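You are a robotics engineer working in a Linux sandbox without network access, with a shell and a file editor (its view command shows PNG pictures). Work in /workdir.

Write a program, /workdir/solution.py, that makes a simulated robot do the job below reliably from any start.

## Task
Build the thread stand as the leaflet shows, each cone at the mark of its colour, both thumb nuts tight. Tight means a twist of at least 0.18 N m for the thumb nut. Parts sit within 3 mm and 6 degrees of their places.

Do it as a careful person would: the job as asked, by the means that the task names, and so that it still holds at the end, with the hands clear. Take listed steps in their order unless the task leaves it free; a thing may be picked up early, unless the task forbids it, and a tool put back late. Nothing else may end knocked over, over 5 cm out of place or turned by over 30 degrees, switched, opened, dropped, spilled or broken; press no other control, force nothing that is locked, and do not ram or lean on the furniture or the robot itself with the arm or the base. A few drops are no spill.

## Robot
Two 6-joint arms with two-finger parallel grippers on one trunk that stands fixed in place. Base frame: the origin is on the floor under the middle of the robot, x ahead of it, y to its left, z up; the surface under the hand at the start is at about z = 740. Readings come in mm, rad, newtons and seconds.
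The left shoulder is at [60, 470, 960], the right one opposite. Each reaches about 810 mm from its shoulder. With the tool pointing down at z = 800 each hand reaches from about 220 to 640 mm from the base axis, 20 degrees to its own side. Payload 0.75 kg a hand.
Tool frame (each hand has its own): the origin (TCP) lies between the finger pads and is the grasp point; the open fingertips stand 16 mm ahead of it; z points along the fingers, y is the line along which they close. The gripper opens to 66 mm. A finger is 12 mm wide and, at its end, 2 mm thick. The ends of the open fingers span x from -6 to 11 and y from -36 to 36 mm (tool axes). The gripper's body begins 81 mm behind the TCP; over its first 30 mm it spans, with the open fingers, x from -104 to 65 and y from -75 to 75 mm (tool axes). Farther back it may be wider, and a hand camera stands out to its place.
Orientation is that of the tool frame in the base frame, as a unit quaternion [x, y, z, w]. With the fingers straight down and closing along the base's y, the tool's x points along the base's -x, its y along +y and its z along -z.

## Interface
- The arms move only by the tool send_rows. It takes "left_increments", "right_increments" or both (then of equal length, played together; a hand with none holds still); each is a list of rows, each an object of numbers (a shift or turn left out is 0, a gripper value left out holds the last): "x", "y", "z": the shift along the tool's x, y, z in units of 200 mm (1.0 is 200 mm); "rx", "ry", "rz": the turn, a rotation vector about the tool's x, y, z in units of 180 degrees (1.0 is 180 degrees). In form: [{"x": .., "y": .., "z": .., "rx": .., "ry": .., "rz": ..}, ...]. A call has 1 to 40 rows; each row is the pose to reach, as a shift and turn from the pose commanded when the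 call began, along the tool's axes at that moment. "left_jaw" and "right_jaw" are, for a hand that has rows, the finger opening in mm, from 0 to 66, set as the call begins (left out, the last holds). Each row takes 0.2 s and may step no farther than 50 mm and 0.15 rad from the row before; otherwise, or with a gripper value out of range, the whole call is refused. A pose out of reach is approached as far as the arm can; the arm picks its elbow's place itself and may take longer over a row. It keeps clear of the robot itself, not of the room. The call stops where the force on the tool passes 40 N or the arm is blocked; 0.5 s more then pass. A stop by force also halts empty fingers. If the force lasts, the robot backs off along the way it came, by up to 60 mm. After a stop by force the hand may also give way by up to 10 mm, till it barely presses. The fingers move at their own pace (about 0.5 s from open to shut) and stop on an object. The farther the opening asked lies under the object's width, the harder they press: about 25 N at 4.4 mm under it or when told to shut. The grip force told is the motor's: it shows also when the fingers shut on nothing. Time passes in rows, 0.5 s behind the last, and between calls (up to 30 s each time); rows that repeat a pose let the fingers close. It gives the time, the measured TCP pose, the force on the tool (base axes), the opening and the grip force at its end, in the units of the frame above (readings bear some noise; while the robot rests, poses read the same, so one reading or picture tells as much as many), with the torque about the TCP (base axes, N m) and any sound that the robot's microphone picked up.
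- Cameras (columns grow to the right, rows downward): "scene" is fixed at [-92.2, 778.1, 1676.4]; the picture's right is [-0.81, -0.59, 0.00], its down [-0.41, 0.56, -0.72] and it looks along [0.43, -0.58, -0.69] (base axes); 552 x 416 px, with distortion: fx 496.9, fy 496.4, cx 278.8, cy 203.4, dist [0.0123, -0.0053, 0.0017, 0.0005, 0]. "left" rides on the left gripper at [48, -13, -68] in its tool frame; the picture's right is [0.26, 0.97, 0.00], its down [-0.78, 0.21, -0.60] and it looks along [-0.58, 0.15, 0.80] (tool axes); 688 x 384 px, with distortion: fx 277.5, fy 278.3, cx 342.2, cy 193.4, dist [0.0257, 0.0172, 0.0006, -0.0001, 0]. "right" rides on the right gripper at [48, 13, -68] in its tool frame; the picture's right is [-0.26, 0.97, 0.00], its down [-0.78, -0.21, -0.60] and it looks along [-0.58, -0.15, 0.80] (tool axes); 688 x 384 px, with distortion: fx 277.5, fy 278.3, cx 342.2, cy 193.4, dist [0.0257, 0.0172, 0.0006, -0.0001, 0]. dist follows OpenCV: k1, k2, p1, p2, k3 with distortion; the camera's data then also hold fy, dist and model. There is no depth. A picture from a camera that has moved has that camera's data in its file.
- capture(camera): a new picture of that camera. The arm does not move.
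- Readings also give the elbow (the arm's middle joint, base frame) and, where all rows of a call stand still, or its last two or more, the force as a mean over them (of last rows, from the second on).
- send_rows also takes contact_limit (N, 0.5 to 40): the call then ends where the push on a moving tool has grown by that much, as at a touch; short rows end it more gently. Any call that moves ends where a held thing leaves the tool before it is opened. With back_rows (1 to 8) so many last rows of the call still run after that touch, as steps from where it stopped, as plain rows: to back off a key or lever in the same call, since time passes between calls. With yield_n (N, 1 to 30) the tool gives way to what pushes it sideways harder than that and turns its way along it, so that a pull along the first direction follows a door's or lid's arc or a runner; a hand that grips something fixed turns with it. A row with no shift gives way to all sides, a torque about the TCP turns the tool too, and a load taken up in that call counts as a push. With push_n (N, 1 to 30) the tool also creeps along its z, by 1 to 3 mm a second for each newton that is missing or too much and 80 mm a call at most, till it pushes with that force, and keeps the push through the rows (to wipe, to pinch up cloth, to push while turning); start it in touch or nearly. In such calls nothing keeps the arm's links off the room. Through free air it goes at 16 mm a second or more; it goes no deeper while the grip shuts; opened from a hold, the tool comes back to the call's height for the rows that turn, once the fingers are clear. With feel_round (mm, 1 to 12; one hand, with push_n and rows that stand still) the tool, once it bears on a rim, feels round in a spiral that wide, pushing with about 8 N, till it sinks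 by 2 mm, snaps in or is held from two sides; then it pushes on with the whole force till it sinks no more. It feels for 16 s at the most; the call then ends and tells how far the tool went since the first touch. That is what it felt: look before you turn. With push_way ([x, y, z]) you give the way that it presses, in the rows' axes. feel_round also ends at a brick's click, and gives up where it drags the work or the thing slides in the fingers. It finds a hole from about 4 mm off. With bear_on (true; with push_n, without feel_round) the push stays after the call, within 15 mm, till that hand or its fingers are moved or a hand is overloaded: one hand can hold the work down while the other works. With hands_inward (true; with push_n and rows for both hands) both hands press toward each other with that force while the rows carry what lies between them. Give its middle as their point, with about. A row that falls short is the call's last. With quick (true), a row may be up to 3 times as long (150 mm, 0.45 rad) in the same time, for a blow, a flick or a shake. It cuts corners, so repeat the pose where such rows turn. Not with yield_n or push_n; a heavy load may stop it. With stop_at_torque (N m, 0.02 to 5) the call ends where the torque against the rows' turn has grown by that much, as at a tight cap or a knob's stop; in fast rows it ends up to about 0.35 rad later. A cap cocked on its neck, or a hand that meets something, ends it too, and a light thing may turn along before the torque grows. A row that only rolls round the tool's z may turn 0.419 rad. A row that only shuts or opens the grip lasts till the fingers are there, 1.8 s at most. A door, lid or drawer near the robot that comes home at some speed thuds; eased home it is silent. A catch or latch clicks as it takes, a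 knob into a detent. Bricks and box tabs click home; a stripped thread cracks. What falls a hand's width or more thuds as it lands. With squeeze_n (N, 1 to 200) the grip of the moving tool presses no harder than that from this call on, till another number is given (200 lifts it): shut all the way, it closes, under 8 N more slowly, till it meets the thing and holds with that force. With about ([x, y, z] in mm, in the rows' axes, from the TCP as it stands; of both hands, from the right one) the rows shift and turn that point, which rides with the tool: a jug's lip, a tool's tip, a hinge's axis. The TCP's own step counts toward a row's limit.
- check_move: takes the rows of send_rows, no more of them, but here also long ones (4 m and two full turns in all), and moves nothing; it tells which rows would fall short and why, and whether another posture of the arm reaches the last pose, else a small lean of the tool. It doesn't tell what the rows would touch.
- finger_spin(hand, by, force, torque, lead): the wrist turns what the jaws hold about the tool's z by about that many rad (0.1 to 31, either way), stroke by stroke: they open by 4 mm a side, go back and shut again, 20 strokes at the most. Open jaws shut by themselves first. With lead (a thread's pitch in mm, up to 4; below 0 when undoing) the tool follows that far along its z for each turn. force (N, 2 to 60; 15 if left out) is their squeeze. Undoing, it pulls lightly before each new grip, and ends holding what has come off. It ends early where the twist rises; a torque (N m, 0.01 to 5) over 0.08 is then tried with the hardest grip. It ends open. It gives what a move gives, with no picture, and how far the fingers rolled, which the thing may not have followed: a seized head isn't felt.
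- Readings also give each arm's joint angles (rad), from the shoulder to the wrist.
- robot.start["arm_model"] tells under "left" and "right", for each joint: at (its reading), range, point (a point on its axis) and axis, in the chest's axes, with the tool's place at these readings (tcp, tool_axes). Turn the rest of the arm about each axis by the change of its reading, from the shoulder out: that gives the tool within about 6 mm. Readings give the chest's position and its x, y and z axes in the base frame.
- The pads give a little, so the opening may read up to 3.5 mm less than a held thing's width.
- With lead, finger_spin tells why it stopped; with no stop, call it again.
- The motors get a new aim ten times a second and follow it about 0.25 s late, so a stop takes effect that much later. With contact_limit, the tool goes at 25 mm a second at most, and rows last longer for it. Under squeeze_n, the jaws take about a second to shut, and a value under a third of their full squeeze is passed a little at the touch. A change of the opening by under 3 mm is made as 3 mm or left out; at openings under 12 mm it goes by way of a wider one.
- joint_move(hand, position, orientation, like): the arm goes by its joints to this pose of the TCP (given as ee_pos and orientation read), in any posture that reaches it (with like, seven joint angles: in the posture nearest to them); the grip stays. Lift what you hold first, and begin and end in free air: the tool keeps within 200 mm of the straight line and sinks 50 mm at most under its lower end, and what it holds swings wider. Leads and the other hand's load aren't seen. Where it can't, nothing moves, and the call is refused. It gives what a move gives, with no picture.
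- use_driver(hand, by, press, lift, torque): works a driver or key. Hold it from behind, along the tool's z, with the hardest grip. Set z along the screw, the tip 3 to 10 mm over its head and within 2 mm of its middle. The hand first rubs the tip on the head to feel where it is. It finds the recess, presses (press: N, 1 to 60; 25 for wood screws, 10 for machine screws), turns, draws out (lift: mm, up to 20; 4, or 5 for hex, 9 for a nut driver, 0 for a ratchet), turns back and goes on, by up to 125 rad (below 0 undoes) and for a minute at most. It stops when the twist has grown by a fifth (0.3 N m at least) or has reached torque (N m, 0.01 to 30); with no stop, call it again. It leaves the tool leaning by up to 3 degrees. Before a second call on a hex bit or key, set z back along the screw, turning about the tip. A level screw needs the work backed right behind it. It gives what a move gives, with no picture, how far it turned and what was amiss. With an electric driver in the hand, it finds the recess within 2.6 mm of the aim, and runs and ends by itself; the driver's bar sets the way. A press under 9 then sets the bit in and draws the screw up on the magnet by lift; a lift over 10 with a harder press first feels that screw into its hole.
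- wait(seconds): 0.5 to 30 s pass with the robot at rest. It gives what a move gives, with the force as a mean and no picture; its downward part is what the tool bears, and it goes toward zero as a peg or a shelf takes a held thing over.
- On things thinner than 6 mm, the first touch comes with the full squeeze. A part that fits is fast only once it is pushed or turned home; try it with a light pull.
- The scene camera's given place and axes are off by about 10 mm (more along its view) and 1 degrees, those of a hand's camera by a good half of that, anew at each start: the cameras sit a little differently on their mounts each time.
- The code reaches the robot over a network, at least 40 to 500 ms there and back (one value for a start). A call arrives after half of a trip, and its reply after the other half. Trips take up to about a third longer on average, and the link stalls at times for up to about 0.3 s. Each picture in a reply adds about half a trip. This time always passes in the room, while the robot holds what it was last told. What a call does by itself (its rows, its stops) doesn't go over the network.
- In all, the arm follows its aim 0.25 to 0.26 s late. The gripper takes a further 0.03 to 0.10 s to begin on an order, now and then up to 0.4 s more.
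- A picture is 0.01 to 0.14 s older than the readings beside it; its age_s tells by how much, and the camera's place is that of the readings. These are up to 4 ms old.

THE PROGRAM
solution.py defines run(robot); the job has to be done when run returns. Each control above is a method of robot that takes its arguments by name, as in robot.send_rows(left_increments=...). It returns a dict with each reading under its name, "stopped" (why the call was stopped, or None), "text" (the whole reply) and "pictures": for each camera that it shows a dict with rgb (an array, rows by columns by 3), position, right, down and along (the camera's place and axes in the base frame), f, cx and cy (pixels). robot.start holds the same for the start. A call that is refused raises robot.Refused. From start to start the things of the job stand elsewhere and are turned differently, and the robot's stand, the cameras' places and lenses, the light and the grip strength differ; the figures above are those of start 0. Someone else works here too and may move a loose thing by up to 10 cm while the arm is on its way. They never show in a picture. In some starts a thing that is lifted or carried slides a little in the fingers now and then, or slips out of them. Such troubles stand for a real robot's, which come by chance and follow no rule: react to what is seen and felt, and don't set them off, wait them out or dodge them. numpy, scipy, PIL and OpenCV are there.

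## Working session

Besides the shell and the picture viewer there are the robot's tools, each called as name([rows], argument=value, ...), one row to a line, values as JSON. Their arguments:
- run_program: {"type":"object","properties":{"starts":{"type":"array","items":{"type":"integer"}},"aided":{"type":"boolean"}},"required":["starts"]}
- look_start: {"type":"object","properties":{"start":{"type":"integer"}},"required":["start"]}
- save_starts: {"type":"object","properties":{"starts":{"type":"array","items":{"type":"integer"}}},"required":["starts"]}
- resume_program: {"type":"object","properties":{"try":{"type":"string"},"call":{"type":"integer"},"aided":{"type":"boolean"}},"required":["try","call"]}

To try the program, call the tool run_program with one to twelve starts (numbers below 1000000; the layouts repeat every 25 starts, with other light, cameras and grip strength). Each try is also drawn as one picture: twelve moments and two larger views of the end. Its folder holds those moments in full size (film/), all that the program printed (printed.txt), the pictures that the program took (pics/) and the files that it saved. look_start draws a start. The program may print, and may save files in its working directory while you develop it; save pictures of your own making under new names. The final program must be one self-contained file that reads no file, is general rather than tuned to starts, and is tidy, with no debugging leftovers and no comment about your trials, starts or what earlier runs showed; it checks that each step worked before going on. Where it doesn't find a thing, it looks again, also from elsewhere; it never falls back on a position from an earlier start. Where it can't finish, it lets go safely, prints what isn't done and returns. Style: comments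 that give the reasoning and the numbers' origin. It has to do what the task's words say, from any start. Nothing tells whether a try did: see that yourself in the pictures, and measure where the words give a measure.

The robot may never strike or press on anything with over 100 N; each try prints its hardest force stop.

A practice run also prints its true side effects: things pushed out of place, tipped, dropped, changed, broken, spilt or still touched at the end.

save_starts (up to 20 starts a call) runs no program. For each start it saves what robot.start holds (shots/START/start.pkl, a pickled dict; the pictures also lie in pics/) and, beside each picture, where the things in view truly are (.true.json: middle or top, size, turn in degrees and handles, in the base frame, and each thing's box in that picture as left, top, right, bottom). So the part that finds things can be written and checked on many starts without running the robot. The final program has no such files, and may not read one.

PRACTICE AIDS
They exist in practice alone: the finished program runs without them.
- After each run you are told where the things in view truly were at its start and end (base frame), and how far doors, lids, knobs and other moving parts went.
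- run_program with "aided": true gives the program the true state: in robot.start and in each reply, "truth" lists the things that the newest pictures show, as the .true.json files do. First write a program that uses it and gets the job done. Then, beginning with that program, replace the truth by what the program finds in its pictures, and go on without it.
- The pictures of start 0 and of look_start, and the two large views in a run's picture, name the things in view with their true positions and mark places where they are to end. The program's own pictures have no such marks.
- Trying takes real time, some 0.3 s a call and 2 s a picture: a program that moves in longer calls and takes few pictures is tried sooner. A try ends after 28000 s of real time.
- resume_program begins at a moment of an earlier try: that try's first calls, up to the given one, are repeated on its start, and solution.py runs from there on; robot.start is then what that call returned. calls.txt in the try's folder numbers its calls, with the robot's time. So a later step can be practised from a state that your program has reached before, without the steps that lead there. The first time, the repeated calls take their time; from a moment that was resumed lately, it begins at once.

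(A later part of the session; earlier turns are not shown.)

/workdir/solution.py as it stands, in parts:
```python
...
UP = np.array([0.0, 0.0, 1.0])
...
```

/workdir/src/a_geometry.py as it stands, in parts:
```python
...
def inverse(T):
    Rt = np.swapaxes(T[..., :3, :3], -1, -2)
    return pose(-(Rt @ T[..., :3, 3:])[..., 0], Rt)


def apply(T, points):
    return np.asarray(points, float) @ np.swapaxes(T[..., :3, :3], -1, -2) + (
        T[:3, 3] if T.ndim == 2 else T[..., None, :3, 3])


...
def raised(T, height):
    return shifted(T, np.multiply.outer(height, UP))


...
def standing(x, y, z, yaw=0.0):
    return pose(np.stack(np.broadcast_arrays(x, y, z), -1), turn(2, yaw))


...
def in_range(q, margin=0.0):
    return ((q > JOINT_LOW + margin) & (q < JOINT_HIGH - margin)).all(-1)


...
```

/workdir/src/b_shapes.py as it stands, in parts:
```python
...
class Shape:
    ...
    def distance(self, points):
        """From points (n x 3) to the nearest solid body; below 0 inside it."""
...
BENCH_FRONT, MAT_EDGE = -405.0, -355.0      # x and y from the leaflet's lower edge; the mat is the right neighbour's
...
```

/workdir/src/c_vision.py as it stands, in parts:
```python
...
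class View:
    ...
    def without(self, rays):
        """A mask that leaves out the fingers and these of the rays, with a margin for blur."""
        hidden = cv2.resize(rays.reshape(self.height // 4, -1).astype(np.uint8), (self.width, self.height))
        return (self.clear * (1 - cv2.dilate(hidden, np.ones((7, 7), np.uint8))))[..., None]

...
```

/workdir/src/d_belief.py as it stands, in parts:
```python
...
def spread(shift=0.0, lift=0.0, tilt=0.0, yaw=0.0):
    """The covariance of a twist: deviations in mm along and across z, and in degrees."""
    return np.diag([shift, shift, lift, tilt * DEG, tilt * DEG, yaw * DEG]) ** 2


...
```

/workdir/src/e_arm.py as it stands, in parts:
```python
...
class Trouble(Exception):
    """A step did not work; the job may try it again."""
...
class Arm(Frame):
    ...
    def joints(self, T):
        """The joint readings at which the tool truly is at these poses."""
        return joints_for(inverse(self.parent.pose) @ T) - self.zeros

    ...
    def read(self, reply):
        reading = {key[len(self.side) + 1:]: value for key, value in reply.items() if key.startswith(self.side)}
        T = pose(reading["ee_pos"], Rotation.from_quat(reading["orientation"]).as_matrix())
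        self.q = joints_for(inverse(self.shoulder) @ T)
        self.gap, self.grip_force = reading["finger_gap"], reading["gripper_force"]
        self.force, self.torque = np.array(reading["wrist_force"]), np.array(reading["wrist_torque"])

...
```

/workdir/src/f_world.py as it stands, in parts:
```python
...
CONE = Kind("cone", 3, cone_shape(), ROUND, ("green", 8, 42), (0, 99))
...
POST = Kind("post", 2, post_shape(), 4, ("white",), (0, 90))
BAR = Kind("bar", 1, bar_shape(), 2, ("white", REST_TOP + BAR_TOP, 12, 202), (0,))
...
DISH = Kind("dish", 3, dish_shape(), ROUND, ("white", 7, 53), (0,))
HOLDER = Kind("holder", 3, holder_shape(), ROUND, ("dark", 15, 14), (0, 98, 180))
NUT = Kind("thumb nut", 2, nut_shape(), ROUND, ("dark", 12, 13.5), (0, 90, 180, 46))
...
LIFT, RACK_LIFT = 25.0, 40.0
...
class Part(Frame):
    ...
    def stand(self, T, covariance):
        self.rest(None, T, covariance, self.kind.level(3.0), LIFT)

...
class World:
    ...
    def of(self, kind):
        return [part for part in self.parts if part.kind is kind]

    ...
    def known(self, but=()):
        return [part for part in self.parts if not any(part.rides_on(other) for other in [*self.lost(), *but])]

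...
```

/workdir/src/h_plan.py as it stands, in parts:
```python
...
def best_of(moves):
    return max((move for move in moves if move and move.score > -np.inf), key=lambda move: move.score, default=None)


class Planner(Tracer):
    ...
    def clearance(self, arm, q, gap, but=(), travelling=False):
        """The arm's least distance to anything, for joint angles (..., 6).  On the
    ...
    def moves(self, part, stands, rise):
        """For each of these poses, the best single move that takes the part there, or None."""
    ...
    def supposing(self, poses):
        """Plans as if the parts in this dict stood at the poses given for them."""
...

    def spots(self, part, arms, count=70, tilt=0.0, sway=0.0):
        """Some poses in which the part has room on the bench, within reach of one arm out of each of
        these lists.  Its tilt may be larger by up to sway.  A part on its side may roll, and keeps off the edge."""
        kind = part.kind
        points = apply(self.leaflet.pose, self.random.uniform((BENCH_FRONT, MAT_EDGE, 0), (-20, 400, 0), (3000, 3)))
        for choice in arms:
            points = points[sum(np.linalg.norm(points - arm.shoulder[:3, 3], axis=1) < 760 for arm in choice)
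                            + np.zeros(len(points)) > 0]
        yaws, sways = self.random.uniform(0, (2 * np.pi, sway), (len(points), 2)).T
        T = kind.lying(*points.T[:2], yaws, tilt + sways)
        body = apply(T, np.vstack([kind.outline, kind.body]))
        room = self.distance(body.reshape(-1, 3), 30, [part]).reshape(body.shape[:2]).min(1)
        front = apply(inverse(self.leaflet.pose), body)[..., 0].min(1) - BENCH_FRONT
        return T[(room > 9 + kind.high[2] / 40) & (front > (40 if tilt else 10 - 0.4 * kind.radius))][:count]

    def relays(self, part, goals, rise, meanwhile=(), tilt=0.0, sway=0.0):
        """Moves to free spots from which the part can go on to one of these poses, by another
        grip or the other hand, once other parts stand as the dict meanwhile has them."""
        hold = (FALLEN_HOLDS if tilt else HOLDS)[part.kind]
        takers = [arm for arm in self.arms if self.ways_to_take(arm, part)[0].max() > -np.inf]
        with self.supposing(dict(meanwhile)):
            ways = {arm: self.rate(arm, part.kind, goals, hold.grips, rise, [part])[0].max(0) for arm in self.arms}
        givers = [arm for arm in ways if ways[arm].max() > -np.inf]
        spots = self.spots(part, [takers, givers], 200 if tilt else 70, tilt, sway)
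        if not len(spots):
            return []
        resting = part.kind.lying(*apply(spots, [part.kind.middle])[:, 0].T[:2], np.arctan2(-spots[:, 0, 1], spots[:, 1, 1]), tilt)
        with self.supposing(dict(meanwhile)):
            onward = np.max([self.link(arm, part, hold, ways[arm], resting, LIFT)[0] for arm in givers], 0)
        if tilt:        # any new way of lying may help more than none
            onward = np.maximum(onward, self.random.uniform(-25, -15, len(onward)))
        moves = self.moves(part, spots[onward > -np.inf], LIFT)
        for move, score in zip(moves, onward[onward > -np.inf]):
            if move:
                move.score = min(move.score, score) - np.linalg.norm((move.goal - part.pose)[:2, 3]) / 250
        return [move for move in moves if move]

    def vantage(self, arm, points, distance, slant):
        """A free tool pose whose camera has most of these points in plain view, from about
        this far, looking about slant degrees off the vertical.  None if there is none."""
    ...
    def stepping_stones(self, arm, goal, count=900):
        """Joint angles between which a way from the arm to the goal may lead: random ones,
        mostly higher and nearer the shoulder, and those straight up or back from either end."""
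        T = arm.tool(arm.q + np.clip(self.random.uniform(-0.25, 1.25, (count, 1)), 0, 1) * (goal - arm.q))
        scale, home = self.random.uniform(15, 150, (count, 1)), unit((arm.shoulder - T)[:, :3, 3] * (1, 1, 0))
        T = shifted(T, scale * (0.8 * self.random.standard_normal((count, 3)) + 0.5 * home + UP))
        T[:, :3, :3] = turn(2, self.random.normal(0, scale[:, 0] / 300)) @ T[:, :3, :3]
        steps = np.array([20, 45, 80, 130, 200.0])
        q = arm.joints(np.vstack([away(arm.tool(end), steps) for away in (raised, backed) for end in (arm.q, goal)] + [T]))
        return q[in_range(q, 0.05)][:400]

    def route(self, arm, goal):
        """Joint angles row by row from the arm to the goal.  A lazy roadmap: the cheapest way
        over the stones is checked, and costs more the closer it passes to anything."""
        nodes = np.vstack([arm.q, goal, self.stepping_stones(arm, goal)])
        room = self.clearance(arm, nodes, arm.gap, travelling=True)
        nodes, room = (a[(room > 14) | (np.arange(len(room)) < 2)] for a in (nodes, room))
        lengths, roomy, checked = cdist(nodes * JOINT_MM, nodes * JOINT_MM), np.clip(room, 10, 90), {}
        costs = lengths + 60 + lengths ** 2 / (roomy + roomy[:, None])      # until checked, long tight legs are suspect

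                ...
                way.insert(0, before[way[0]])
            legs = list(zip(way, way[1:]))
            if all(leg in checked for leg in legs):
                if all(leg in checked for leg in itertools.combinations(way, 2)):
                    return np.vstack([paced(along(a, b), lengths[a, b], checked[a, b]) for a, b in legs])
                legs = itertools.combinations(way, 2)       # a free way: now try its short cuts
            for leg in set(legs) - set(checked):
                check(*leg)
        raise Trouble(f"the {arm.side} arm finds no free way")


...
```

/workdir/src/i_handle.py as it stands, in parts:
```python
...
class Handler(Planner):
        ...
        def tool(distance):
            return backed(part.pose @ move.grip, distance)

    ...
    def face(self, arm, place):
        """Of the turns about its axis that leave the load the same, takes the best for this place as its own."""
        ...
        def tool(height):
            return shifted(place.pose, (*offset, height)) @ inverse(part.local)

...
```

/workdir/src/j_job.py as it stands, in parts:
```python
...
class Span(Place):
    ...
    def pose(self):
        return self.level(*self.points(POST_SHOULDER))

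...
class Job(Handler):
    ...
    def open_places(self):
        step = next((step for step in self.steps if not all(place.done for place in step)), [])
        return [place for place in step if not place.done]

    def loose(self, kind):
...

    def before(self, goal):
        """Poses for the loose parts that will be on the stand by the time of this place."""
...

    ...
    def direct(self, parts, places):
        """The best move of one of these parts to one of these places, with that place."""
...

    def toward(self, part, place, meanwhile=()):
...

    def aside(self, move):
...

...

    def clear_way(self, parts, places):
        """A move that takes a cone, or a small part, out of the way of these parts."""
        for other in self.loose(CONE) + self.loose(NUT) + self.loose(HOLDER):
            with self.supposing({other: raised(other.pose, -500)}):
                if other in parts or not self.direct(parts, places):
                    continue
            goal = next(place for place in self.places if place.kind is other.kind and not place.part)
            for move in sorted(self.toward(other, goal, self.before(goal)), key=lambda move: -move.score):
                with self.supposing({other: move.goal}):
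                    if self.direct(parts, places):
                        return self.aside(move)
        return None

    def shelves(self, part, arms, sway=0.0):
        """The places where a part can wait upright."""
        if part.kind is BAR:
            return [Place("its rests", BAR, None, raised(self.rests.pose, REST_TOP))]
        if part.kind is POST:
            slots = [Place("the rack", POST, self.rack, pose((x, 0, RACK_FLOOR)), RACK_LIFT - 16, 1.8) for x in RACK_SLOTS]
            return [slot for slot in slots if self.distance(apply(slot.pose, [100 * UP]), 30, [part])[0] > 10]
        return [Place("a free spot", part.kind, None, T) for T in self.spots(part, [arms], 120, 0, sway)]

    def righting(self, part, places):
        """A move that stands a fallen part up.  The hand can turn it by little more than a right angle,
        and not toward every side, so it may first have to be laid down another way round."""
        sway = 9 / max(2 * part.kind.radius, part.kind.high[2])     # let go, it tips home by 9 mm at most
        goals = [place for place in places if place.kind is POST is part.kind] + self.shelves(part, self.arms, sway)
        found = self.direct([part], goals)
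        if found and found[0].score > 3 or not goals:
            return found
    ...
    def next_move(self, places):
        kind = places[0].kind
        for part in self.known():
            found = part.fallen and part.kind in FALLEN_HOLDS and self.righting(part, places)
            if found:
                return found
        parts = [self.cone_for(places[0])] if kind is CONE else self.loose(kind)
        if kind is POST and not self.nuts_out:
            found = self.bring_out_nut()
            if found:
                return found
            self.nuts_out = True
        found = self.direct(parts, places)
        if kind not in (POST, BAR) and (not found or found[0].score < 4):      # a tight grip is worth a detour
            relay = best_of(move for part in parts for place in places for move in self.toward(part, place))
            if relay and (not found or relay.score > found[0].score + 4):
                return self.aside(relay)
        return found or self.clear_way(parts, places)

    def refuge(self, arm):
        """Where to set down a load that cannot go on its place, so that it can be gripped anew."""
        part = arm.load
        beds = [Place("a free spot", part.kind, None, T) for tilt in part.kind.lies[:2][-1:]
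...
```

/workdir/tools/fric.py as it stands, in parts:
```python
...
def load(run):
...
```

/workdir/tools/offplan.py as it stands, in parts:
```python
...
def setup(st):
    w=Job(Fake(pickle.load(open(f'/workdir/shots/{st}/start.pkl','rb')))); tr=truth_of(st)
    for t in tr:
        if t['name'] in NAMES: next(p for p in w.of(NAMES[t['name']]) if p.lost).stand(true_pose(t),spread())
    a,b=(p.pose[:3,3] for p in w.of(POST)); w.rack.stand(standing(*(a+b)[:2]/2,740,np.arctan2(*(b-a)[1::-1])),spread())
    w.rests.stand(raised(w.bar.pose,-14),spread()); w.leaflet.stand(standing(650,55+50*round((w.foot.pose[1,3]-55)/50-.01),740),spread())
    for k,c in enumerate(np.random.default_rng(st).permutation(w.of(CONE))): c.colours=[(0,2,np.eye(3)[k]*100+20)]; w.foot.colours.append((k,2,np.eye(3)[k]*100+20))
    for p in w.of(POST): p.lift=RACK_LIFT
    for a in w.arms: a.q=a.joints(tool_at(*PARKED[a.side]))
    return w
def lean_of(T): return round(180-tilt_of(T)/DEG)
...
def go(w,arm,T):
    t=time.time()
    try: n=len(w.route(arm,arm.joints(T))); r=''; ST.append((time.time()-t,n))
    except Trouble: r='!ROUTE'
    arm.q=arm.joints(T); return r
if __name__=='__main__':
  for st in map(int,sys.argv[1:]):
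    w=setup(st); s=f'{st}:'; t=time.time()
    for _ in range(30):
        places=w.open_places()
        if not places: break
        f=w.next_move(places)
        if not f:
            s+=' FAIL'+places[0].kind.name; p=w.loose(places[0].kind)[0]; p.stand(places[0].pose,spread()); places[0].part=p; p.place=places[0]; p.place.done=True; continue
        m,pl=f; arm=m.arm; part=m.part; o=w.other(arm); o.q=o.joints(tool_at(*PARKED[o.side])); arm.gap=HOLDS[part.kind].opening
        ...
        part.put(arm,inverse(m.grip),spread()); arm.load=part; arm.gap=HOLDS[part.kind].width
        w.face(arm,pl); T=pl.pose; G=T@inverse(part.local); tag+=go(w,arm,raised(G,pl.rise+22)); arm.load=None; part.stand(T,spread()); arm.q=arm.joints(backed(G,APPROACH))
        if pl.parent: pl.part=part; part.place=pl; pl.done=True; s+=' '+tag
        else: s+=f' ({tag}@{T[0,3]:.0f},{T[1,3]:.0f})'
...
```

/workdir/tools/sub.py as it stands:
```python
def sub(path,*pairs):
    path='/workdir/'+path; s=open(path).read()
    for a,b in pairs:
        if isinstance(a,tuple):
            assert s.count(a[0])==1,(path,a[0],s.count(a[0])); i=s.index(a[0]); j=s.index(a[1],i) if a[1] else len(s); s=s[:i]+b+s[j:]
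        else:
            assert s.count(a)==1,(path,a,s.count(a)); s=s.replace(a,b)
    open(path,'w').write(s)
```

```bash
cd /workdir && cat > /tmp/map.py <<'E'
import sys
src=open('/workdir/tools/offplan.py').read().replace("if __name__=='__main__':","if 0:")
exec(src)
def draw(w):
    x,y=np.meshgrid(np.arange(850,150,-2.),np.arange(650,-450,-2.),indexing='ij')
    P=np.c_[x.ravel(),y.ravel(),np.full(x.size,742.)]
    d=np.min([w.distance(P+(0,0,h),80) for h in (0,16)],0).reshape(x.shape)
    im=np.full(x.shape+(3,),255,np.uint8); im[d>55]=(200,255,200); im[d>63]=(120,220,120); im[d<0]=(60,60,60)
    L=apply(inverse(w.leaflet.pose),P).reshape(x.shape+(3,))
    im[np.abs(L[...,0]-BENCH_FRONT)<1.1]=(0,0,255); im[np.abs(L[...,1]-MAT_EDGE)<1.1]=(255,0,0)
    for a in w.arms: im[np.abs(np.linalg.norm(P-a.shoulder[:3,3],axis=1).reshape(x.shape)-760)<1]=(255,0,255)
    return im
ims=[]
for st in map(int,sys.argv[1:]):
    w=setup(st)
    im=draw(w); cv2.putText(im,str(st),(5,20),0,.7,(0,0,255),2); ims.append(im)
cv2.imwrite('v/a.png',np.vstack([np.hstack(ims[i:i+2]) for i in range(0,len(ims),2)]))
E
python /tmp/map.py 4 16 8 12
```

```text
(no output)
```

View /workdir/v/a.png

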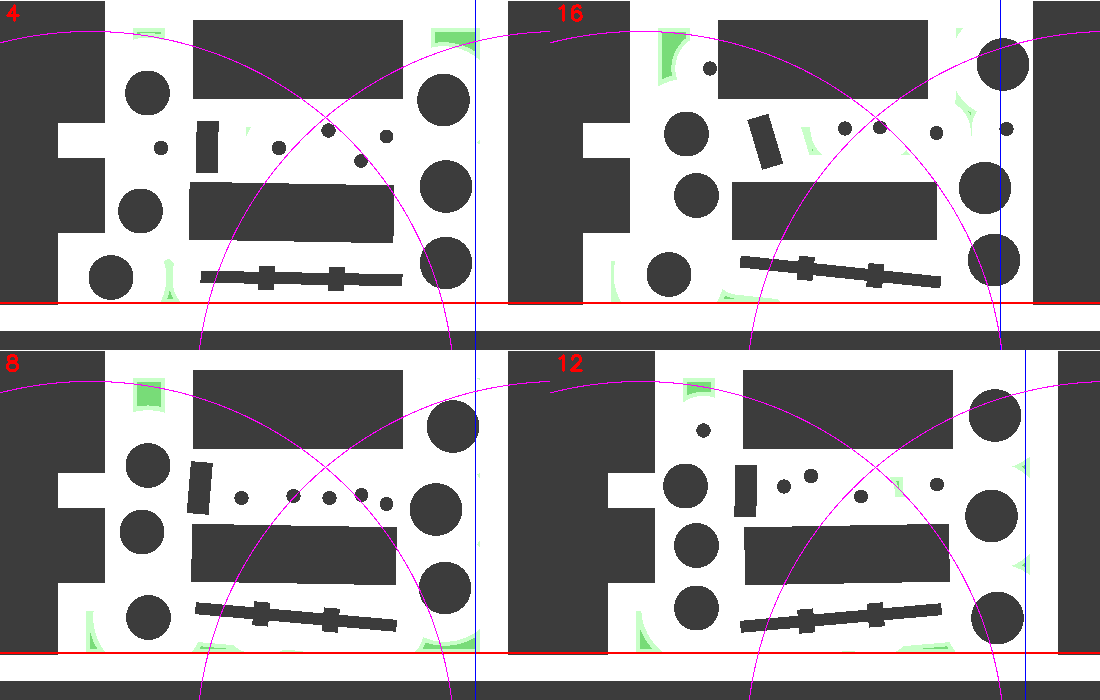

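```bash
cd /workdir && ls shots/16/pics runs | head -70 && python - <<'E'
import cv2,numpy as np
a=cv2.imread('shots/16/pics/000_scene.png'); b=cv2.imread('shots/16/pics/000_left.png')
a=cv2.resize(a[60:330,100:460],None,fx=3,fy=3,interpolation=cv2.INTER_CUBIC)
cv2.imwrite('v/a.png',a)
E
```

```text
runs:
002_start1
003_start1
004_start0
005_start0
005_start2
005_start5
005_start8
006_start0
006_start3
006_start8
007_start0
007_start8
008_start1
008_start3
008_start5
009_start1
010_start1
010_start5
011_start3
011_start9
012_start0
012_start3
012_start9
013_start9
014_start9
015_start9
016_start3
016_start9
017_start1
017_start2
017_start5
017_start6
017_start7
017_start9

shots/16/pics:
000_left.json
000_left.png
000_left.true.json
000_right.json
000_right.png
000_right.true.json
000_scene.json
000_scene.png
000_scene.true.json
```

View /workdir/v/a.png

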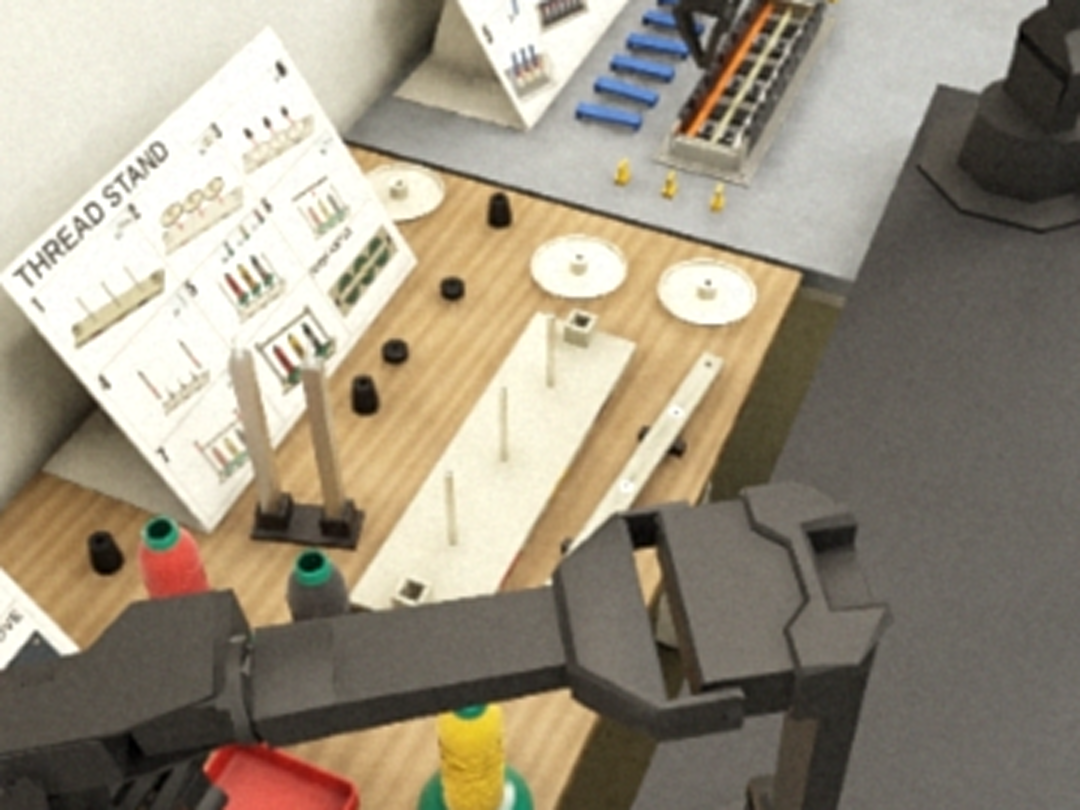

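```bash
cd /workdir && cat > /tmp/e.py <<'E'
exec(open('/workdir/tools/sub.py').read())
sub('tools/offplan.py',("w.leaflet.stand(standing(650,55+50*round((w.foot.pose[1,3]-55)/50-.01),740),spread())",
"ly=55+50*round((w.foot.pose[1,3]-55)/50-.01); ly-=50*(min(p.pose[1,3] for p in w.of(DISH))-50<ly+MAT_EDGE-10); w.leaflet.stand(standing(650,ly,740),spread())"))
sub('src/h_plan.py',
("""        moves = self.moves(part, spots[onward > -np.inf], LIFT)
        for move, score in zip(moves, onward[onward > -np.inf]):
            if move:
                move.score = min(move.score, score) - np.linalg.norm((move.goal - part.pose)[:2, 3]) / 250
        return [move for move in moves if move]
""","""        moves = self.moves(part, spots[onward > -np.inf], LIFT)
        waiting = [other.pose[:2, 3] for other in self.known([part]) if other.parent is None]
        for move, score in zip(moves, onward[onward > -np.inf]):
            if move:        # the nearer the better, but the fingers will need room round the other parts too
                crowding = max(0, part.kind.radius + 55 - cdist([move.goal[:2, 3]], waiting).min())
                move.score = min(move.score, score) - np.linalg.norm((move.goal - part.pose)[:2, 3]) / 250 - crowding / 4
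        return [move for move in moves if move]
"""))
sub('src/j_job.py',
(("    def clear_way(","    def shelves("),'''    def clear_way(self, parts, places):
        """A move that takes a cone, or a small part, out of the way of these parts."""
        options = []
        for other in self.loose(CONE) + self.loose(NUT) + self.loose(HOLDER):
            with self.without(other):
                if other in parts or not self.direct(parts, places):
                    continue
            goal = next(place for place in self.places if place.kind is other.kind and not place.part)
            for move in self.toward(other, goal, self.before(goal)):
                with self.supposing({other: move.goal}):
                    then = self.direct(parts, places)
                if then:
                    move.score = min(move.score, then[0].score) + 0.2 * (move.score + then[0].score)
                    options.append(move)
        return self.aside(best_of(options))

    def shunt(self, parts, places):
        """A move of a part from its spindle to an open one that these parts
        cannot reach, if one of them can then take its place."""
        for old in self.places:
            if old.kind is places[0].kind and old.kind in (DISH, HOLDER) and old.part:
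                with self.without(old.part):
                    then = self.direct(parts, [old])
                found = then and self.direct([old.part], places)
                if found:
                    found[0].score = min(found[0].score, then[0].score) - 3     # it takes one more fit
                    yield found

'''),
("""        found = self.direct(parts, places)
        if kind not in (POST, BAR) and (not found or found[0].score < 4):      # a tight grip is worth a detour
            relay = best_of(move for part in parts for place in places for move in self.toward(part, place))
            if relay and (not found or relay.score > found[0].score + 4):
                return self.aside(relay)
        return found or self.clear_way(parts, places)
""","""        found = self.direct(parts, places)
        if found and found[0].score > 4:
            return found
        relays = [move for part in parts for place in places if kind not in (POST, BAR) for move in self.toward(part, place)]
        detours = [self.aside(best_of(relays)), *self.shunt(parts, places)]
        if not found and not any(detours):
            return self.clear_way(parts, places)
        # A tight grip is worth a detour if that is much better.
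        return max(filter(None, [found, *detours]), key=lambda option: option[0].score + 4 * (option is found))
"""))
sub('src/h_plan.py',
("    def spots(self","""    def without(self, part):
        return self.supposing({part: raised(part.pose, -500)})

    def spots(self"""))
sub('tools/offplan.py',("w.face(arm,pl);","part.place and setattr(part.place,'part',None); part.place and setattr(part.place,'done',False); part.place=None; w.face(arm,pl);"),
("pl.done=True; s+=' '+tag","pl.done=True; part.lift=pl.rise+16; s+=' '+tag"))
E
python /tmp/e.py; (OMP_NUM_THREADS=1 python tools/offplan.py 0 1 2 3 4 5 6 7 8 9 & OMP_NUM_THREADS=1 python tools/offplan.py 10 11 12 13 14 15 16 17 18 19; wait)
```

```text
0: dR30:14 dR30:12 (dR30:12@296,-178) dL30:12 hL25:12 hL20:10 FAILholder (nR30:8@357,20) pL45:10 pL35:12 cL20:9 cL40:8 cL20:9 bL10:13 nL0:11 nR20:7 18s [ 0.1 22.9] [ 0.5 45. ]
10: dR30:14 dR30:12 (dR30:10@289,-202) dL40:10 hL25:13 hL25:13 hL25:12 (nR10:10@263,-103) pL50:9 pL35:12 cL30:11 cL20:9 cL20:9 bL10:13 nR0:14 (nR35:8@326,173) nL0:14 22s [ 0.1 22.9] [ 0.3 34. ]
1: dR30:14 dR30:12 dL40:10 hL25:14 hL25:13 hL25:12 (nR0:13@289,-66) pL40:12 pL35:12 cL20:9 cL20:10 cL40:8 bL10:13 nL0:14 nR30:7 18s [ 0.1 22.6] [ 0.5 45. ]
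11: dR30:14 dR30:12 (dR30:11@305,-189) dL35:11 hL25:13 hR45:5 (cL30:13@564,141) hL35:11 (nR10:12@280,-23) (nR30:10@563,-111) pL45:10 pL35:12 cL30:9 cL30:10 cL20:9 bL10:13 nL0:14 nR10:13 24s [ 0.1 22.8] [ 1.2 40. ]
2: dR30:12 dR40:11 dL40:10 hL25:14 hL25:12 hL25:9 (nR20:10@355,-44) (nL20:10@318,-119) pL35:13 pL35:12 cL20:9 cL30:10 cL20:9 bL10:13 nR10:13 nL0:13 16s [ 0.1 23. ] [ 0.5 47. ]
3: dR30:14 dL30:12 (dR30:11@404,-115) dL30:12 hL25:14 hL25:12 hL25:12 (nL20:11@323,-55) pL35:13 pL35:13 cL30:10 cL20:9 cL20:9 bL10:13 nL0:14 nR20:12 15s [ 0.1 22.9] [ 0.5 47. ]
12: dR35:12 dR30:12 (dR30:11@292,-187) dL35:11 hL25:13 hL25:12 hL20:5 (nR10:11@275,-72) (nL30:9@584,154) (nL10:10@264,14) pL50:9 pL35:12 cL30:10 cL20:10 cL20:9 bL10:12 nL0:14 nR0:13 21s [ 0.1 23. ] [ 1.2 40. ]
4: dR30:14 dR30:12 dL30:9 dR30:12 hL25:13 hL25:12 hL40:10 (nR10:11@333,-54) pL45:11 pL35:12 cL30:9 cL20:9 cL30:10 bL10:13 nL10:13 nR20:11 11s [ 0.1 23. ] [ 0.5 47. ]
13: dL30:13 (dR25:12@419,-109) dL30:12 (dR45:9@439,-120) dL35:11 hL25:14 hL25:12 hL20:10 (nR20:11@360,-11) pL35:13 pL35:12 cL30:10 cL20:9 cL20:9 bL10:13 nL0:13 nR35:10 25s [ 0.1 23.1] [ 1.2 45. ]
5: dR30:14 dR40:11 (dR30:11@355,-142) dL30:12 hL25:13 hL25:13 hL30:11 (nL20:10!ROUTE@609,382) (nL35:9@370,-153) pL40:12 pL35:12 cL30:10 cL20:9 cL20:9 bL10:13 nL0:14 nR10:13 22s [ 0.1 22.8] [ 1.2 47. ]
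14: dR30:13 dR30:12 (dR30:11@305,-173) dL30:12 hL25:12 hL30:12 hL35:11 (nR10:11@357,-9) pL45:10 pL35:12 cL30:9 cL30:11 cL20:9 bL10:13 nL0:13 nR30:10 13s [ 0.1 23.1] [ 1.2 45. ]
6: dR30:14 dR30:12 (dR30:11@335,-157) dL30:12 hL25:14 hR35:13 hL20:11 (nR10:12@275,-50) pL35:12 pL35:12 cL20:9 cL20:9 cL50:7 bL10:13 nL0:14 nR30:11 14s [ 0.1 22.7] [ 1.2 47. ]
15: dR30:14 dL30:12 dL35:11 hL25:13 hL25:12 hL25:12 (nL10:12@535,224) pL35:13 pL35:12 cL20:9 cL20:10 cL30:10 bL10:12 nL0:14 nR20:12 14s [ 0.1 22.8] [ 1.2 45. ]
7: dR30:14 dL30:12 (dR25:12@415,-111) dL30:12 hL25:14 hL25:13 hL25:12 (nL20:11@287,-9) (nL30:10@443,-104) pL35:13 pL35:13 cL20:10 cL20:10 cL30:10 bL10:13 nL0:14 nR20:12 22s [ 0.1 22.5] [ 1.2 47. ]
16: dR35:12 dR30:12 (dR30:11@305,-189) dL35:11 hL25:13 hR25:13 (cL30:14@571,329) hL25:12 (nR20:9@338,-95) pL40:11 pL35:12 cL20:10 cL30:10 cL20:9 bL10:13 nR0:12 (nR45:6@272,-130) nL20:11 23s [ 0.1 22.9] [ 1.2 45. ]
8: dR30:14 dR30:12 (dR30:9@289,-202) dL40:10 hL25:13 hR30:12 hL25:12 (nR10:11@348,-85) pL50:9 pL35:12 cL30:10 cL20:10 cL20:9 bL10:13 nR0:13 (nR20:10@341,-62) nL10:13 17s [ 0.1 22.6] [ 1.2 47. ]
17: dR30:14 dR30:12 (dR30:11@305,-173) dL30:12 hL25:14 hL25:13 (cL30:15@565,380) hL25:12 (nR20:10@347,23) pL45:8 pL35:12 cL30:9 cL20:10 cL30:10 bL10:13 nR0:13 (nR30:8@347,-28) nL10:10 24s [ 0.1 23.1] [ 1.2 45. ]
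9: dR30:13 dR30:12 (dR30:11@305,-173) dL30:12 hL25:14 hL25:13 (hR35:12@554,15) hL25:12 (nR10:12@273,-67) pL45:11 pL35:12 cL30:9 cL30:11 cL20:9 bL10:13 nL0:14 nR10:13 16s [ 0.1 22.6] [ 1.2 47. ]
18: dR30:14 dL30:12 (dR25:12@426,-115) dL30:12 hL25:14 hL25:12 (cL30:10!ROUTE@561,211) hL40:6 (nL20:10@292,-92) pL35:13 pL35:13 cL20:10 cL20:9 cL30:11 bL10:13 nL10:13 nR35:10 21s [ 0.1 23.1] [ 1.2 45. ]
19: dR30:13 dR30:12 (dR30:11@292,-187) dL35:11 hL25:13 hL25:13 (hR35:10@301,-185) hL35:11 (nR10:11@277,-22) pL50:9 pL35:12 cL30:10 cL20:9 cL30:10 bL20:12 nL0:14 nR30:10 17s [ 0.1 23. ] [ 1.2 45. ]
```

```bash
cd /workdir && cat > /tmp/dbg.py <<'E'
import sys
src=open('/workdir/tools/offplan.py').read().replace("except Trouble: r='!ROUTE'","""except Trouble:
        r='!ROUTE'; g=arm.joints(T)
        print('load',arm.load and arm.load.kind.name,'from',arm.pose[:3,3].round(),lean_of(arm.pose),'to',T[:3,3].round(),lean_of(T),T[:3,2].round(2),'q',arm.q,g)
        for nm,e in (('start',arm.pose),('goal',T)):
            for f in (raised,backed):
                qq=arm.joints(f(e,np.array([0,10,20,45,80,130,200.]))); print(nm,f.__name__,w.clearance(arm,qq,arm.gap,travelling=True).round(1),in_range(qq,.05).astype(int))
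        ok=0
        for k in range(6):
            try: w.route(arm,g); ok+=1
            except Trouble: pass
        print('retries ok',ok)""")
exec(src)
E
(OMP_NUM_THREADS=1 python /tmp/dbg.py 5 > /tmp/a & OMP_NUM_THREADS=1 python /tmp/dbg.py 18 > /tmp/b; wait); cat /tmp/a /tmp/b
```

```text
load thumb nut from [551.  39. 788.] 20 to [609. 382. 785.] 20 [ 0.32 -0.13 -0.94] q [-0.71  1.09  0.71 -0.03  0.99  0.08] [-0.13  0.72  1.46 -0.14  0.62  0.35]
start raised [ 23.   31.7  36.6  46.   70.7 101.  133. ] [1 1 1 1 1 1 0]
start backed [ 23.   30.7  29.7  32.3  53.6  81.1 187.5] [1 1 1 1 1 1 1]
goal raised [16.1 17.7 18.  18.  18.  27.2 37.1] [1 1 1 1 1 1 1]
goal backed [16.1 18.2 18.7 21.2 25.6 36.6 51.6] [1 1 1 1 1 1 1]
retries ok 3
5: dR30:14 dR40:11 (dR30:11@355,-142) dL30:12 hL25:13 hL25:13 hL30:11 (nL20:10!ROUTE@609,382) (nL35:9@342,-137) pL40:12 pL35:12 cL30:10 cL20:9 cL20:9 bL10:13 nL0:14 nR10:13 31s [ 0.1 21.8] [ 1.5 33. ]
load cone from [585. 451. 895.] 30 to [562. 211. 892.] 30 [ 0.44 -0.24 -0.87] q [ 0.02  0.38  1.7  -0.26  0.56  0.46] [-0.47  0.5   1.52 -0.01  0.6   0.02]
start raised [21.4 27.9 34.7 34.7 35.8 45.7 45.7] [1 1 1 1 1 1 1]
start backed [21.4 25.  30.3 34.  20.2 -1.9 22.5] [1 1 1 1 1 1 1]
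goal raised [ 20.   29.3  35.9  48.8  67.9  91.9 122.1] [1 1 1 1 1 1 1]
goal backed [20.  24.9 28.2 39.8 46.7 30.1 46.3] [1 1 1 1 1 1 1]
retries ok 0
18: dR30:14 dL30:12 (dR25:12@426,-115) dL30:12 hL25:14 hL25:12 (cL30:10!ROUTE@561,211) hL40:6 (nL20:11@313,-61) pL35:13 pL35:13 cL20:10 cL20:9 cL30:11 bL10:13 nL0:14 nR35:10 35s [ 0.1 23.8] [ 0.4 43. ]
```

```bash
cd /workdir && cat > /tmp/e.py <<'E'
exec(open('/workdir/tools/sub.py').read())
sub('src/h_plan.py',
("""        steps = np.array([20, 45, 80, 130, 200.0])
        q = arm.joints(np.vstack([away(arm.tool(end), steps) for away in (raised, backed) for end in (arm.q, goal)] + [T]))
""","""        steps = np.array([20, 45, 80, 130, 200, 270, 340])
        ends = [away(arm.tool(end), steps) for away in (raised, backed) for end in (arm.q, goal)]
        q = arm.joints(np.vstack(ends + [T]))
"""),
("    def route(self, arm, goal):","    def route(self, arm, goal, rounds=3):"),
("""        raise Trouble(f"the {arm.side} arm finds no free way")""","""        if rounds > 1:
            return self.route(arm, goal, rounds - 1)
        raise Trouble(f"the {arm.side} arm finds no free way")"""),
("""(3000, 3)))
        for choice in arms:""","""(9000, 3)))
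        points = points[self.distance(points + 2 * UP, 70, [part]) > min(kind.high[:2]) + 5]
        for choice in arms:"""),
("""        yaws, sways = self.random.uniform(0, (2 * np.pi, sway), (len(points), 2)).T""","""        points = points[:1500]
        yaws, sways = self.random.uniform(0, (2 * np.pi, sway), (len(points), 2)).T"""),
("count=70, tilt=0.0","count, tilt=0.0"),("200 if tilt else 70","200 if tilt else 120"))
E
python /tmp/e.py; (OMP_NUM_THREADS=1 python tools/offplan.py 0 1 2 3 4 5 6 7 8 9 & OMP_NUM_THREADS=1 python tools/offplan.py 10 11 12 13 14 15 16 17 18 19; wait)
```

```text
0: dR30:14 dR30:12 (dR30:12@297,-177) dL30:12 hL25:12 hL20:10 FAILholder (nR30:8@359,-88) pL45:10 pL35:12 cL20:9 cL40:8 cL20:9 bL10:13 nL20:10 nR20:7 26s [ 0.1 23.5] [ 0.5 44. ]
10: dR30:14 dR30:12 (dR30:10@293,-204) dL40:10 hL25:13 hL25:13 hL25:12 (nR10:10@267,-104) pL50:9 pL35:12 cL30:11 cL20:9 cL20:9 bL10:13 nR0:14 (nR35:8@346,152) nL0:13 35s [ 0.1 23.6] [ 0.3 46. ]
1: dR30:14 dR30:12 dL40:10 hL25:14 hL25:13 hL25:12 (nR0:13@298,-61) pL40:12 pL35:12 cL20:9 cL20:10 cL40:8 bL10:13 nL0:14 nR30:7 26s [ 0.1 23.1] [ 0.5 44. ]
11: dR30:14 dR30:12 (dR30:11@289,-174) dL30:12 hL25:13 hR45:5 (cL30:13@574,136) hL35:11 (nR10:12@282,-79) (nR30:10@554,-72) pL45:10 pL35:12 cL30:9 cL30:11 cL20:9 bL10:13 nL0:13 nR20:11 36s [ 0.1 23.7] [ 1.4 46. ]
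2: dR30:12 dR40:11 dL40:10 hL25:14 hL25:12 hL25:9 (nL20:11@329,-96) pL35:13 pL35:12 cL20:9 cL30:10 cL20:9 bL10:13 nR10:13 (nR20:11@291,-11) nL0:14 22s [ 0.1 23. ] [ 0.5 44. ]
12: dR35:12 dR30:12 (dR30:11@305,-189) dL35:11 hL25:13 hL25:12 hL20:5 (nR10:11@273,-71) (nL30:9@295,-171) pL50:9 pL35:12 cL30:10 cL20:10 cL20:9 bL10:12 nL0:14 nR0:13 25s [ 0.1 23.8] [ 1.4 46. ]
3: dR30:14 dL30:12 (dR25:12@415,-111) dL30:12 hL25:14 hL25:12 hL25:12 (nL20:11@323,-26) pL35:13 pL35:13 cL30:10 cL20:9 cL20:9 bL10:13 nL0:14 nR20:12 23s [ 0.1 23. ] [ 0.5 44. ]
4: dR30:14 dR30:12 dL30:9 dR30:12 hL25:13 hL25:12 hL40:10 (nR10:11@333,-70) pL45:11 pL35:12 cL30:9 cL20:9 cL30:10 bL10:13 nR0:13 (nR20:10@322,-70) nL10:13 22s [ 0.1 23.1] [ 0.5 44. ]
13: dL30:13 (dR25:12@436,-108) dL30:12 (dR45:9@444,-107) dL35:11 hL25:14 hL25:12 hL20:10 (nR20:11@365,-34) pL35:13 pL35:12 cL30:10 cL20:9 cL20:9 bL10:13 nL0:13 nR35:10 38s [ 0.1 23.8] [ 1.4 46. ]
5: dR30:14 dR40:11 (dR30:11@355,-142) dL30:12 hL25:13 hL25:13 hL30:11 (nL20:10@597,386) (nL35:9@372,-158) pL40:12 pL35:12 cL30:10 cL20:9 cL20:9 bL10:13 nL0:14 nR10:13 32s [ 0.1 23. ] [ 1.6 44. ]
14: dR30:13 dR30:12 (dR30:12@310,-172) dL30:12 hL25:12 hL30:12 hL35:11 (nR10:11@356,-2) pL45:10 pL35:12 cL30:9 cL30:11 cL20:9 bL10:13 nL0:13 nR30:10 18s [ 0.1 23.5] [ 1.4 46. ]
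6: dR30:14 dR30:12 (dR30:11@338,-152) dL30:12 hL25:14 hR35:13 hL20:11 (nR10:12@291,-70) pL35:12 pL35:12 cL20:9 cL20:9 cL50:7 bL10:13 nL0:14 nR30:11 20s [ 0.1 23. ] [ 1.6 44. ]
15: dR30:14 dL30:12 dL35:11 hL25:13 hL25:12 hL25:12 (nL10:12@538,224) pL35:13 pL35:12 cL20:9 cL20:10 cL30:10 bL10:12 nL0:14 nR20:12 20s [ 0.1 23.2] [ 1.4 46. ]
7: dR30:14 dL30:12 (dR25:12@414,-101) dL30:12 hL25:14 hL25:13 hL25:12 (nL20:11@358,-72) (nL30:10@427,-114) pL35:13 pL35:13 cL20:10 cL20:10 cL30:10 bL10:13 nL10:13 nR20:12 33s [ 0.1 22.7] [ 1.6 44. ]
16: dR35:12 dR30:12 (dR30:9@342,-176) dL40:9 hL25:13 hR25:13 (cL30:14@571,345) hL25:12 (nR20:10@345,-55) pL40:11 pL35:12 cL20:10 cL30:11 cL20:9 bL10:13 nR0:12 (nR45:6@310,-150) nL30:11 34s [ 0.1 23.2] [ 1.4 46. ]
8: dR30:14 dR30:12 (dR30:10@287,-201) dL40:10 hL25:13 hR30:12 hL25:12 (nR0:11@269,-45) pL50:9 pL35:12 cL30:10 cL20:10 cL20:9 bL10:13 nL0:14 nR20:11 19s [ 0.1 22.8] [ 1.6 44. ]
17: dR30:14 dR30:12 (dR30:11@310,-172) dL30:12 hL25:14 hL25:13 (cL30:15@574,387) hL25:12 (nR20:10@341,-10) pL45:8 pL35:12 cL30:9 cL20:10 cL30:11 bL10:13 nL0:13 nR30:10 32s [ 0.1 23.2] [ 1.4 46. ]
9: dR30:13 dR30:12 (dR30:11@310,-172) dL30:12 hL25:14 hL25:13 (hR35:12@551,15) hL25:12 (nR10:12@279,-77) pL45:11 pL35:12 cL30:9 cL30:11 cL20:9 bL10:13 nL0:14 nR10:13 28s [ 0.1 22.8] [ 1.6 44. ]
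18: dR30:14 dL30:12 (dR25:12@426,-115) dL30:12 hL25:14 hL25:12 (cL30:10!ROUTE@582,242) hL40:6 (nL20:10@318,-78) pL35:13 pL35:13 cL20:10 cL20:9 cL30:10 bL10:13 nL10:13 nR35:10 38s [ 0.1 23.2] [ 1.4 46. ]
19: dR30:13 dR30:12 (dR30:11@305,-189) dL35:11 hL25:13 hL25:13 (hR35:10@336,-171) hL35:11 (nR10:11@274,-38) pL50:9 pL35:12 cL30:10 cL20:9 cL30:10 bL20:12 nL0:14 nR30:10 26s [ 0.1 23.2] [ 1.4 46. ]
```

```bash
cd /workdir && cat > /tmp/dbg2.py <<'E'
import sys
src=open('/workdir/tools/offplan.py').read().replace("if __name__=='__main__':","if 0:")
exec(src)
for st in map(int,sys.argv[1:]):
    w=setup(st)
    for pl,p in zip(w.steps[0],w.of(DISH)): p.stand(pl.pose,spread()); pl.part=p; p.place=pl; pl.done=True
    hs=sorted(w.of(HOLDER),key=lambda p:p.pose[1,3])
    for pl,p in zip(w.steps[1][::-1],hs[:2]): p.stand(pl.pose,spread()); pl.part=p; p.place=pl; pl.done=True
    places=w.open_places(); parts=w.loose(HOLDER)
    print(st,parts[0].pose[:2,3],'rack',w.rack.pose[:2,3],'leaflet',w.leaflet.pose[:2,3])
    for other in w.loose(CONE):
        with w.without(other): d=w.direct(parts,places)
        if d:
            goal=w.cones[2]
            sp=w.spots(other,[[w.left]],2000); print('spots',len(sp))
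            r=w.toward(other,goal,w.before(goal)); r2=w.toward(other,w.cones[0],w.before(w.cones[0]))
            print('relays',len(r),len(r2), 'before',len(w.before(goal)))
            for m in sorted(r,key=lambda m:-m.score):
                with w.supposing({other:m.goal}): t=w.direct(parts,places)
                print('  ',m.goal[:2,3].round(),round(m.score,1),t and round(t[0].score,1))
            x,y=np.meshgrid(np.arange(850,150,-2.),np.arange(650,-450,-2.),indexing='ij')
            P=np.c_[x.ravel(),y.ravel(),np.full(x.size,742.)]
            d=np.min([w.distance(P+(0,0,h),80) for h in (0,16)],0).reshape(x.shape)
            im=np.full(x.shape+(3,),255,np.uint8); im[d<0]=(60,60,60)
            for T in sp: cv2.circle(im,(int((650-T[1,3])/2),int((850-T[0,3])/2)),1,(0,160,0),-1)
            for m in r: cv2.circle(im,(int((650-m.goal[1,3])/2),int((850-m.goal[0,3])/2)),1,(0,0,255),-1)
            cv2.imwrite(f'v/m{st}.png',im)
E
(OMP_NUM_THREADS=1 python /tmp/dbg2.py 0 > /tmp/a & OMP_NUM_THREADS=1 python /tmp/dbg2.py 18 > /tmp/b; wait); head -40 /tmp/a /tmp/b; python -c "
import cv2,numpy as np
cv2.imwrite('v/a.png',np.hstack([cv2.imread('v/m0.png'),cv2.imread('v/m18.png')]))"
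```

```text
==> /tmp/a <==
0 [693. 345.] rack [575.5 245.5] leaflet [650.   5.]

==> /tmp/b <==
18 [684. 398.] rack [563.5 345.5] leaflet [650. 155.]
spots 755
relays 120 107 before 3
   [595. 459.] 10.0 None
   [583. 452.] 10.0 None
   [586. 450.] 10.0 None
   [591. 472.] 10.0 None
   [582. 473.] 9.9 None
   [574. 463.] 9.9 None
   [572. 454.] 9.8 None
   [568. 463.] 9.8 None
   [564. 488.] 9.8 None
   [563. 482.] 9.8 None
   [579. 228.] 9.1 6.4
   [580. 235.] 9.1 6.4
   [579. 237.] 9.1 6.4
   [562. 214.] 9.1 6.4
   [553. 196.] 9.0 6.4
   [550. 198.] 9.0 6.4
   [608. 455.] 8.6 None
   [600. 442.] 8.4 None
   [569. 250.] 7.9 6.4
   [593. 251.] 7.9 6.4
   [587. 251.] 7.9 6.4
   [587. 227.] 7.8 6.4
   [599. 439.] 7.8 None
   [ 373. -107.] 7.7 6.5
   [ 344. -107.] 7.6 6.5
   [ 387. -121.] 7.6 6.5
   [ 347. -106.] 7.6 6.5
   [ 366. -113.] 7.6 6.5
   [ 349. -113.] 7.6 6.5
   [ 328. -100.] 7.6 6.5
   [321. -98.] 7.6 6.5
   [325. -99.] 7.6 6.5
   [285. -83.] 7.6 6.5
   [ 386. -127.] 7.6 6.5
   [ 307. -101.] 7.6 6.5
   [ 333. -112.] 7.6 6.5
   [298. -97.] 7.6 6.5[ WARN:0@0.005] global loadsave.cpp:275 findDecoder imread_('v/m0.png'): can't open/read file: check file path/integrity
Traceback (most recent call last):
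  File "<string>", line 3, in <module>
    cv2.imwrite('v/a.png',np.hstack([cv2.imread('v/m0.png'),cv2.imread('v/m18.png')]))
                          ~~~~~~~~~^^^^^^^^^^^^^^^^^^^^^^^^^^^^^^^^^^^^^^^^^^^^^^^^^^
ValueError: all the input arrays must have same number of dimensions, but the array at index 0 has 1 dimension(s) and the array at index 1 has 3 dimension(s)
```

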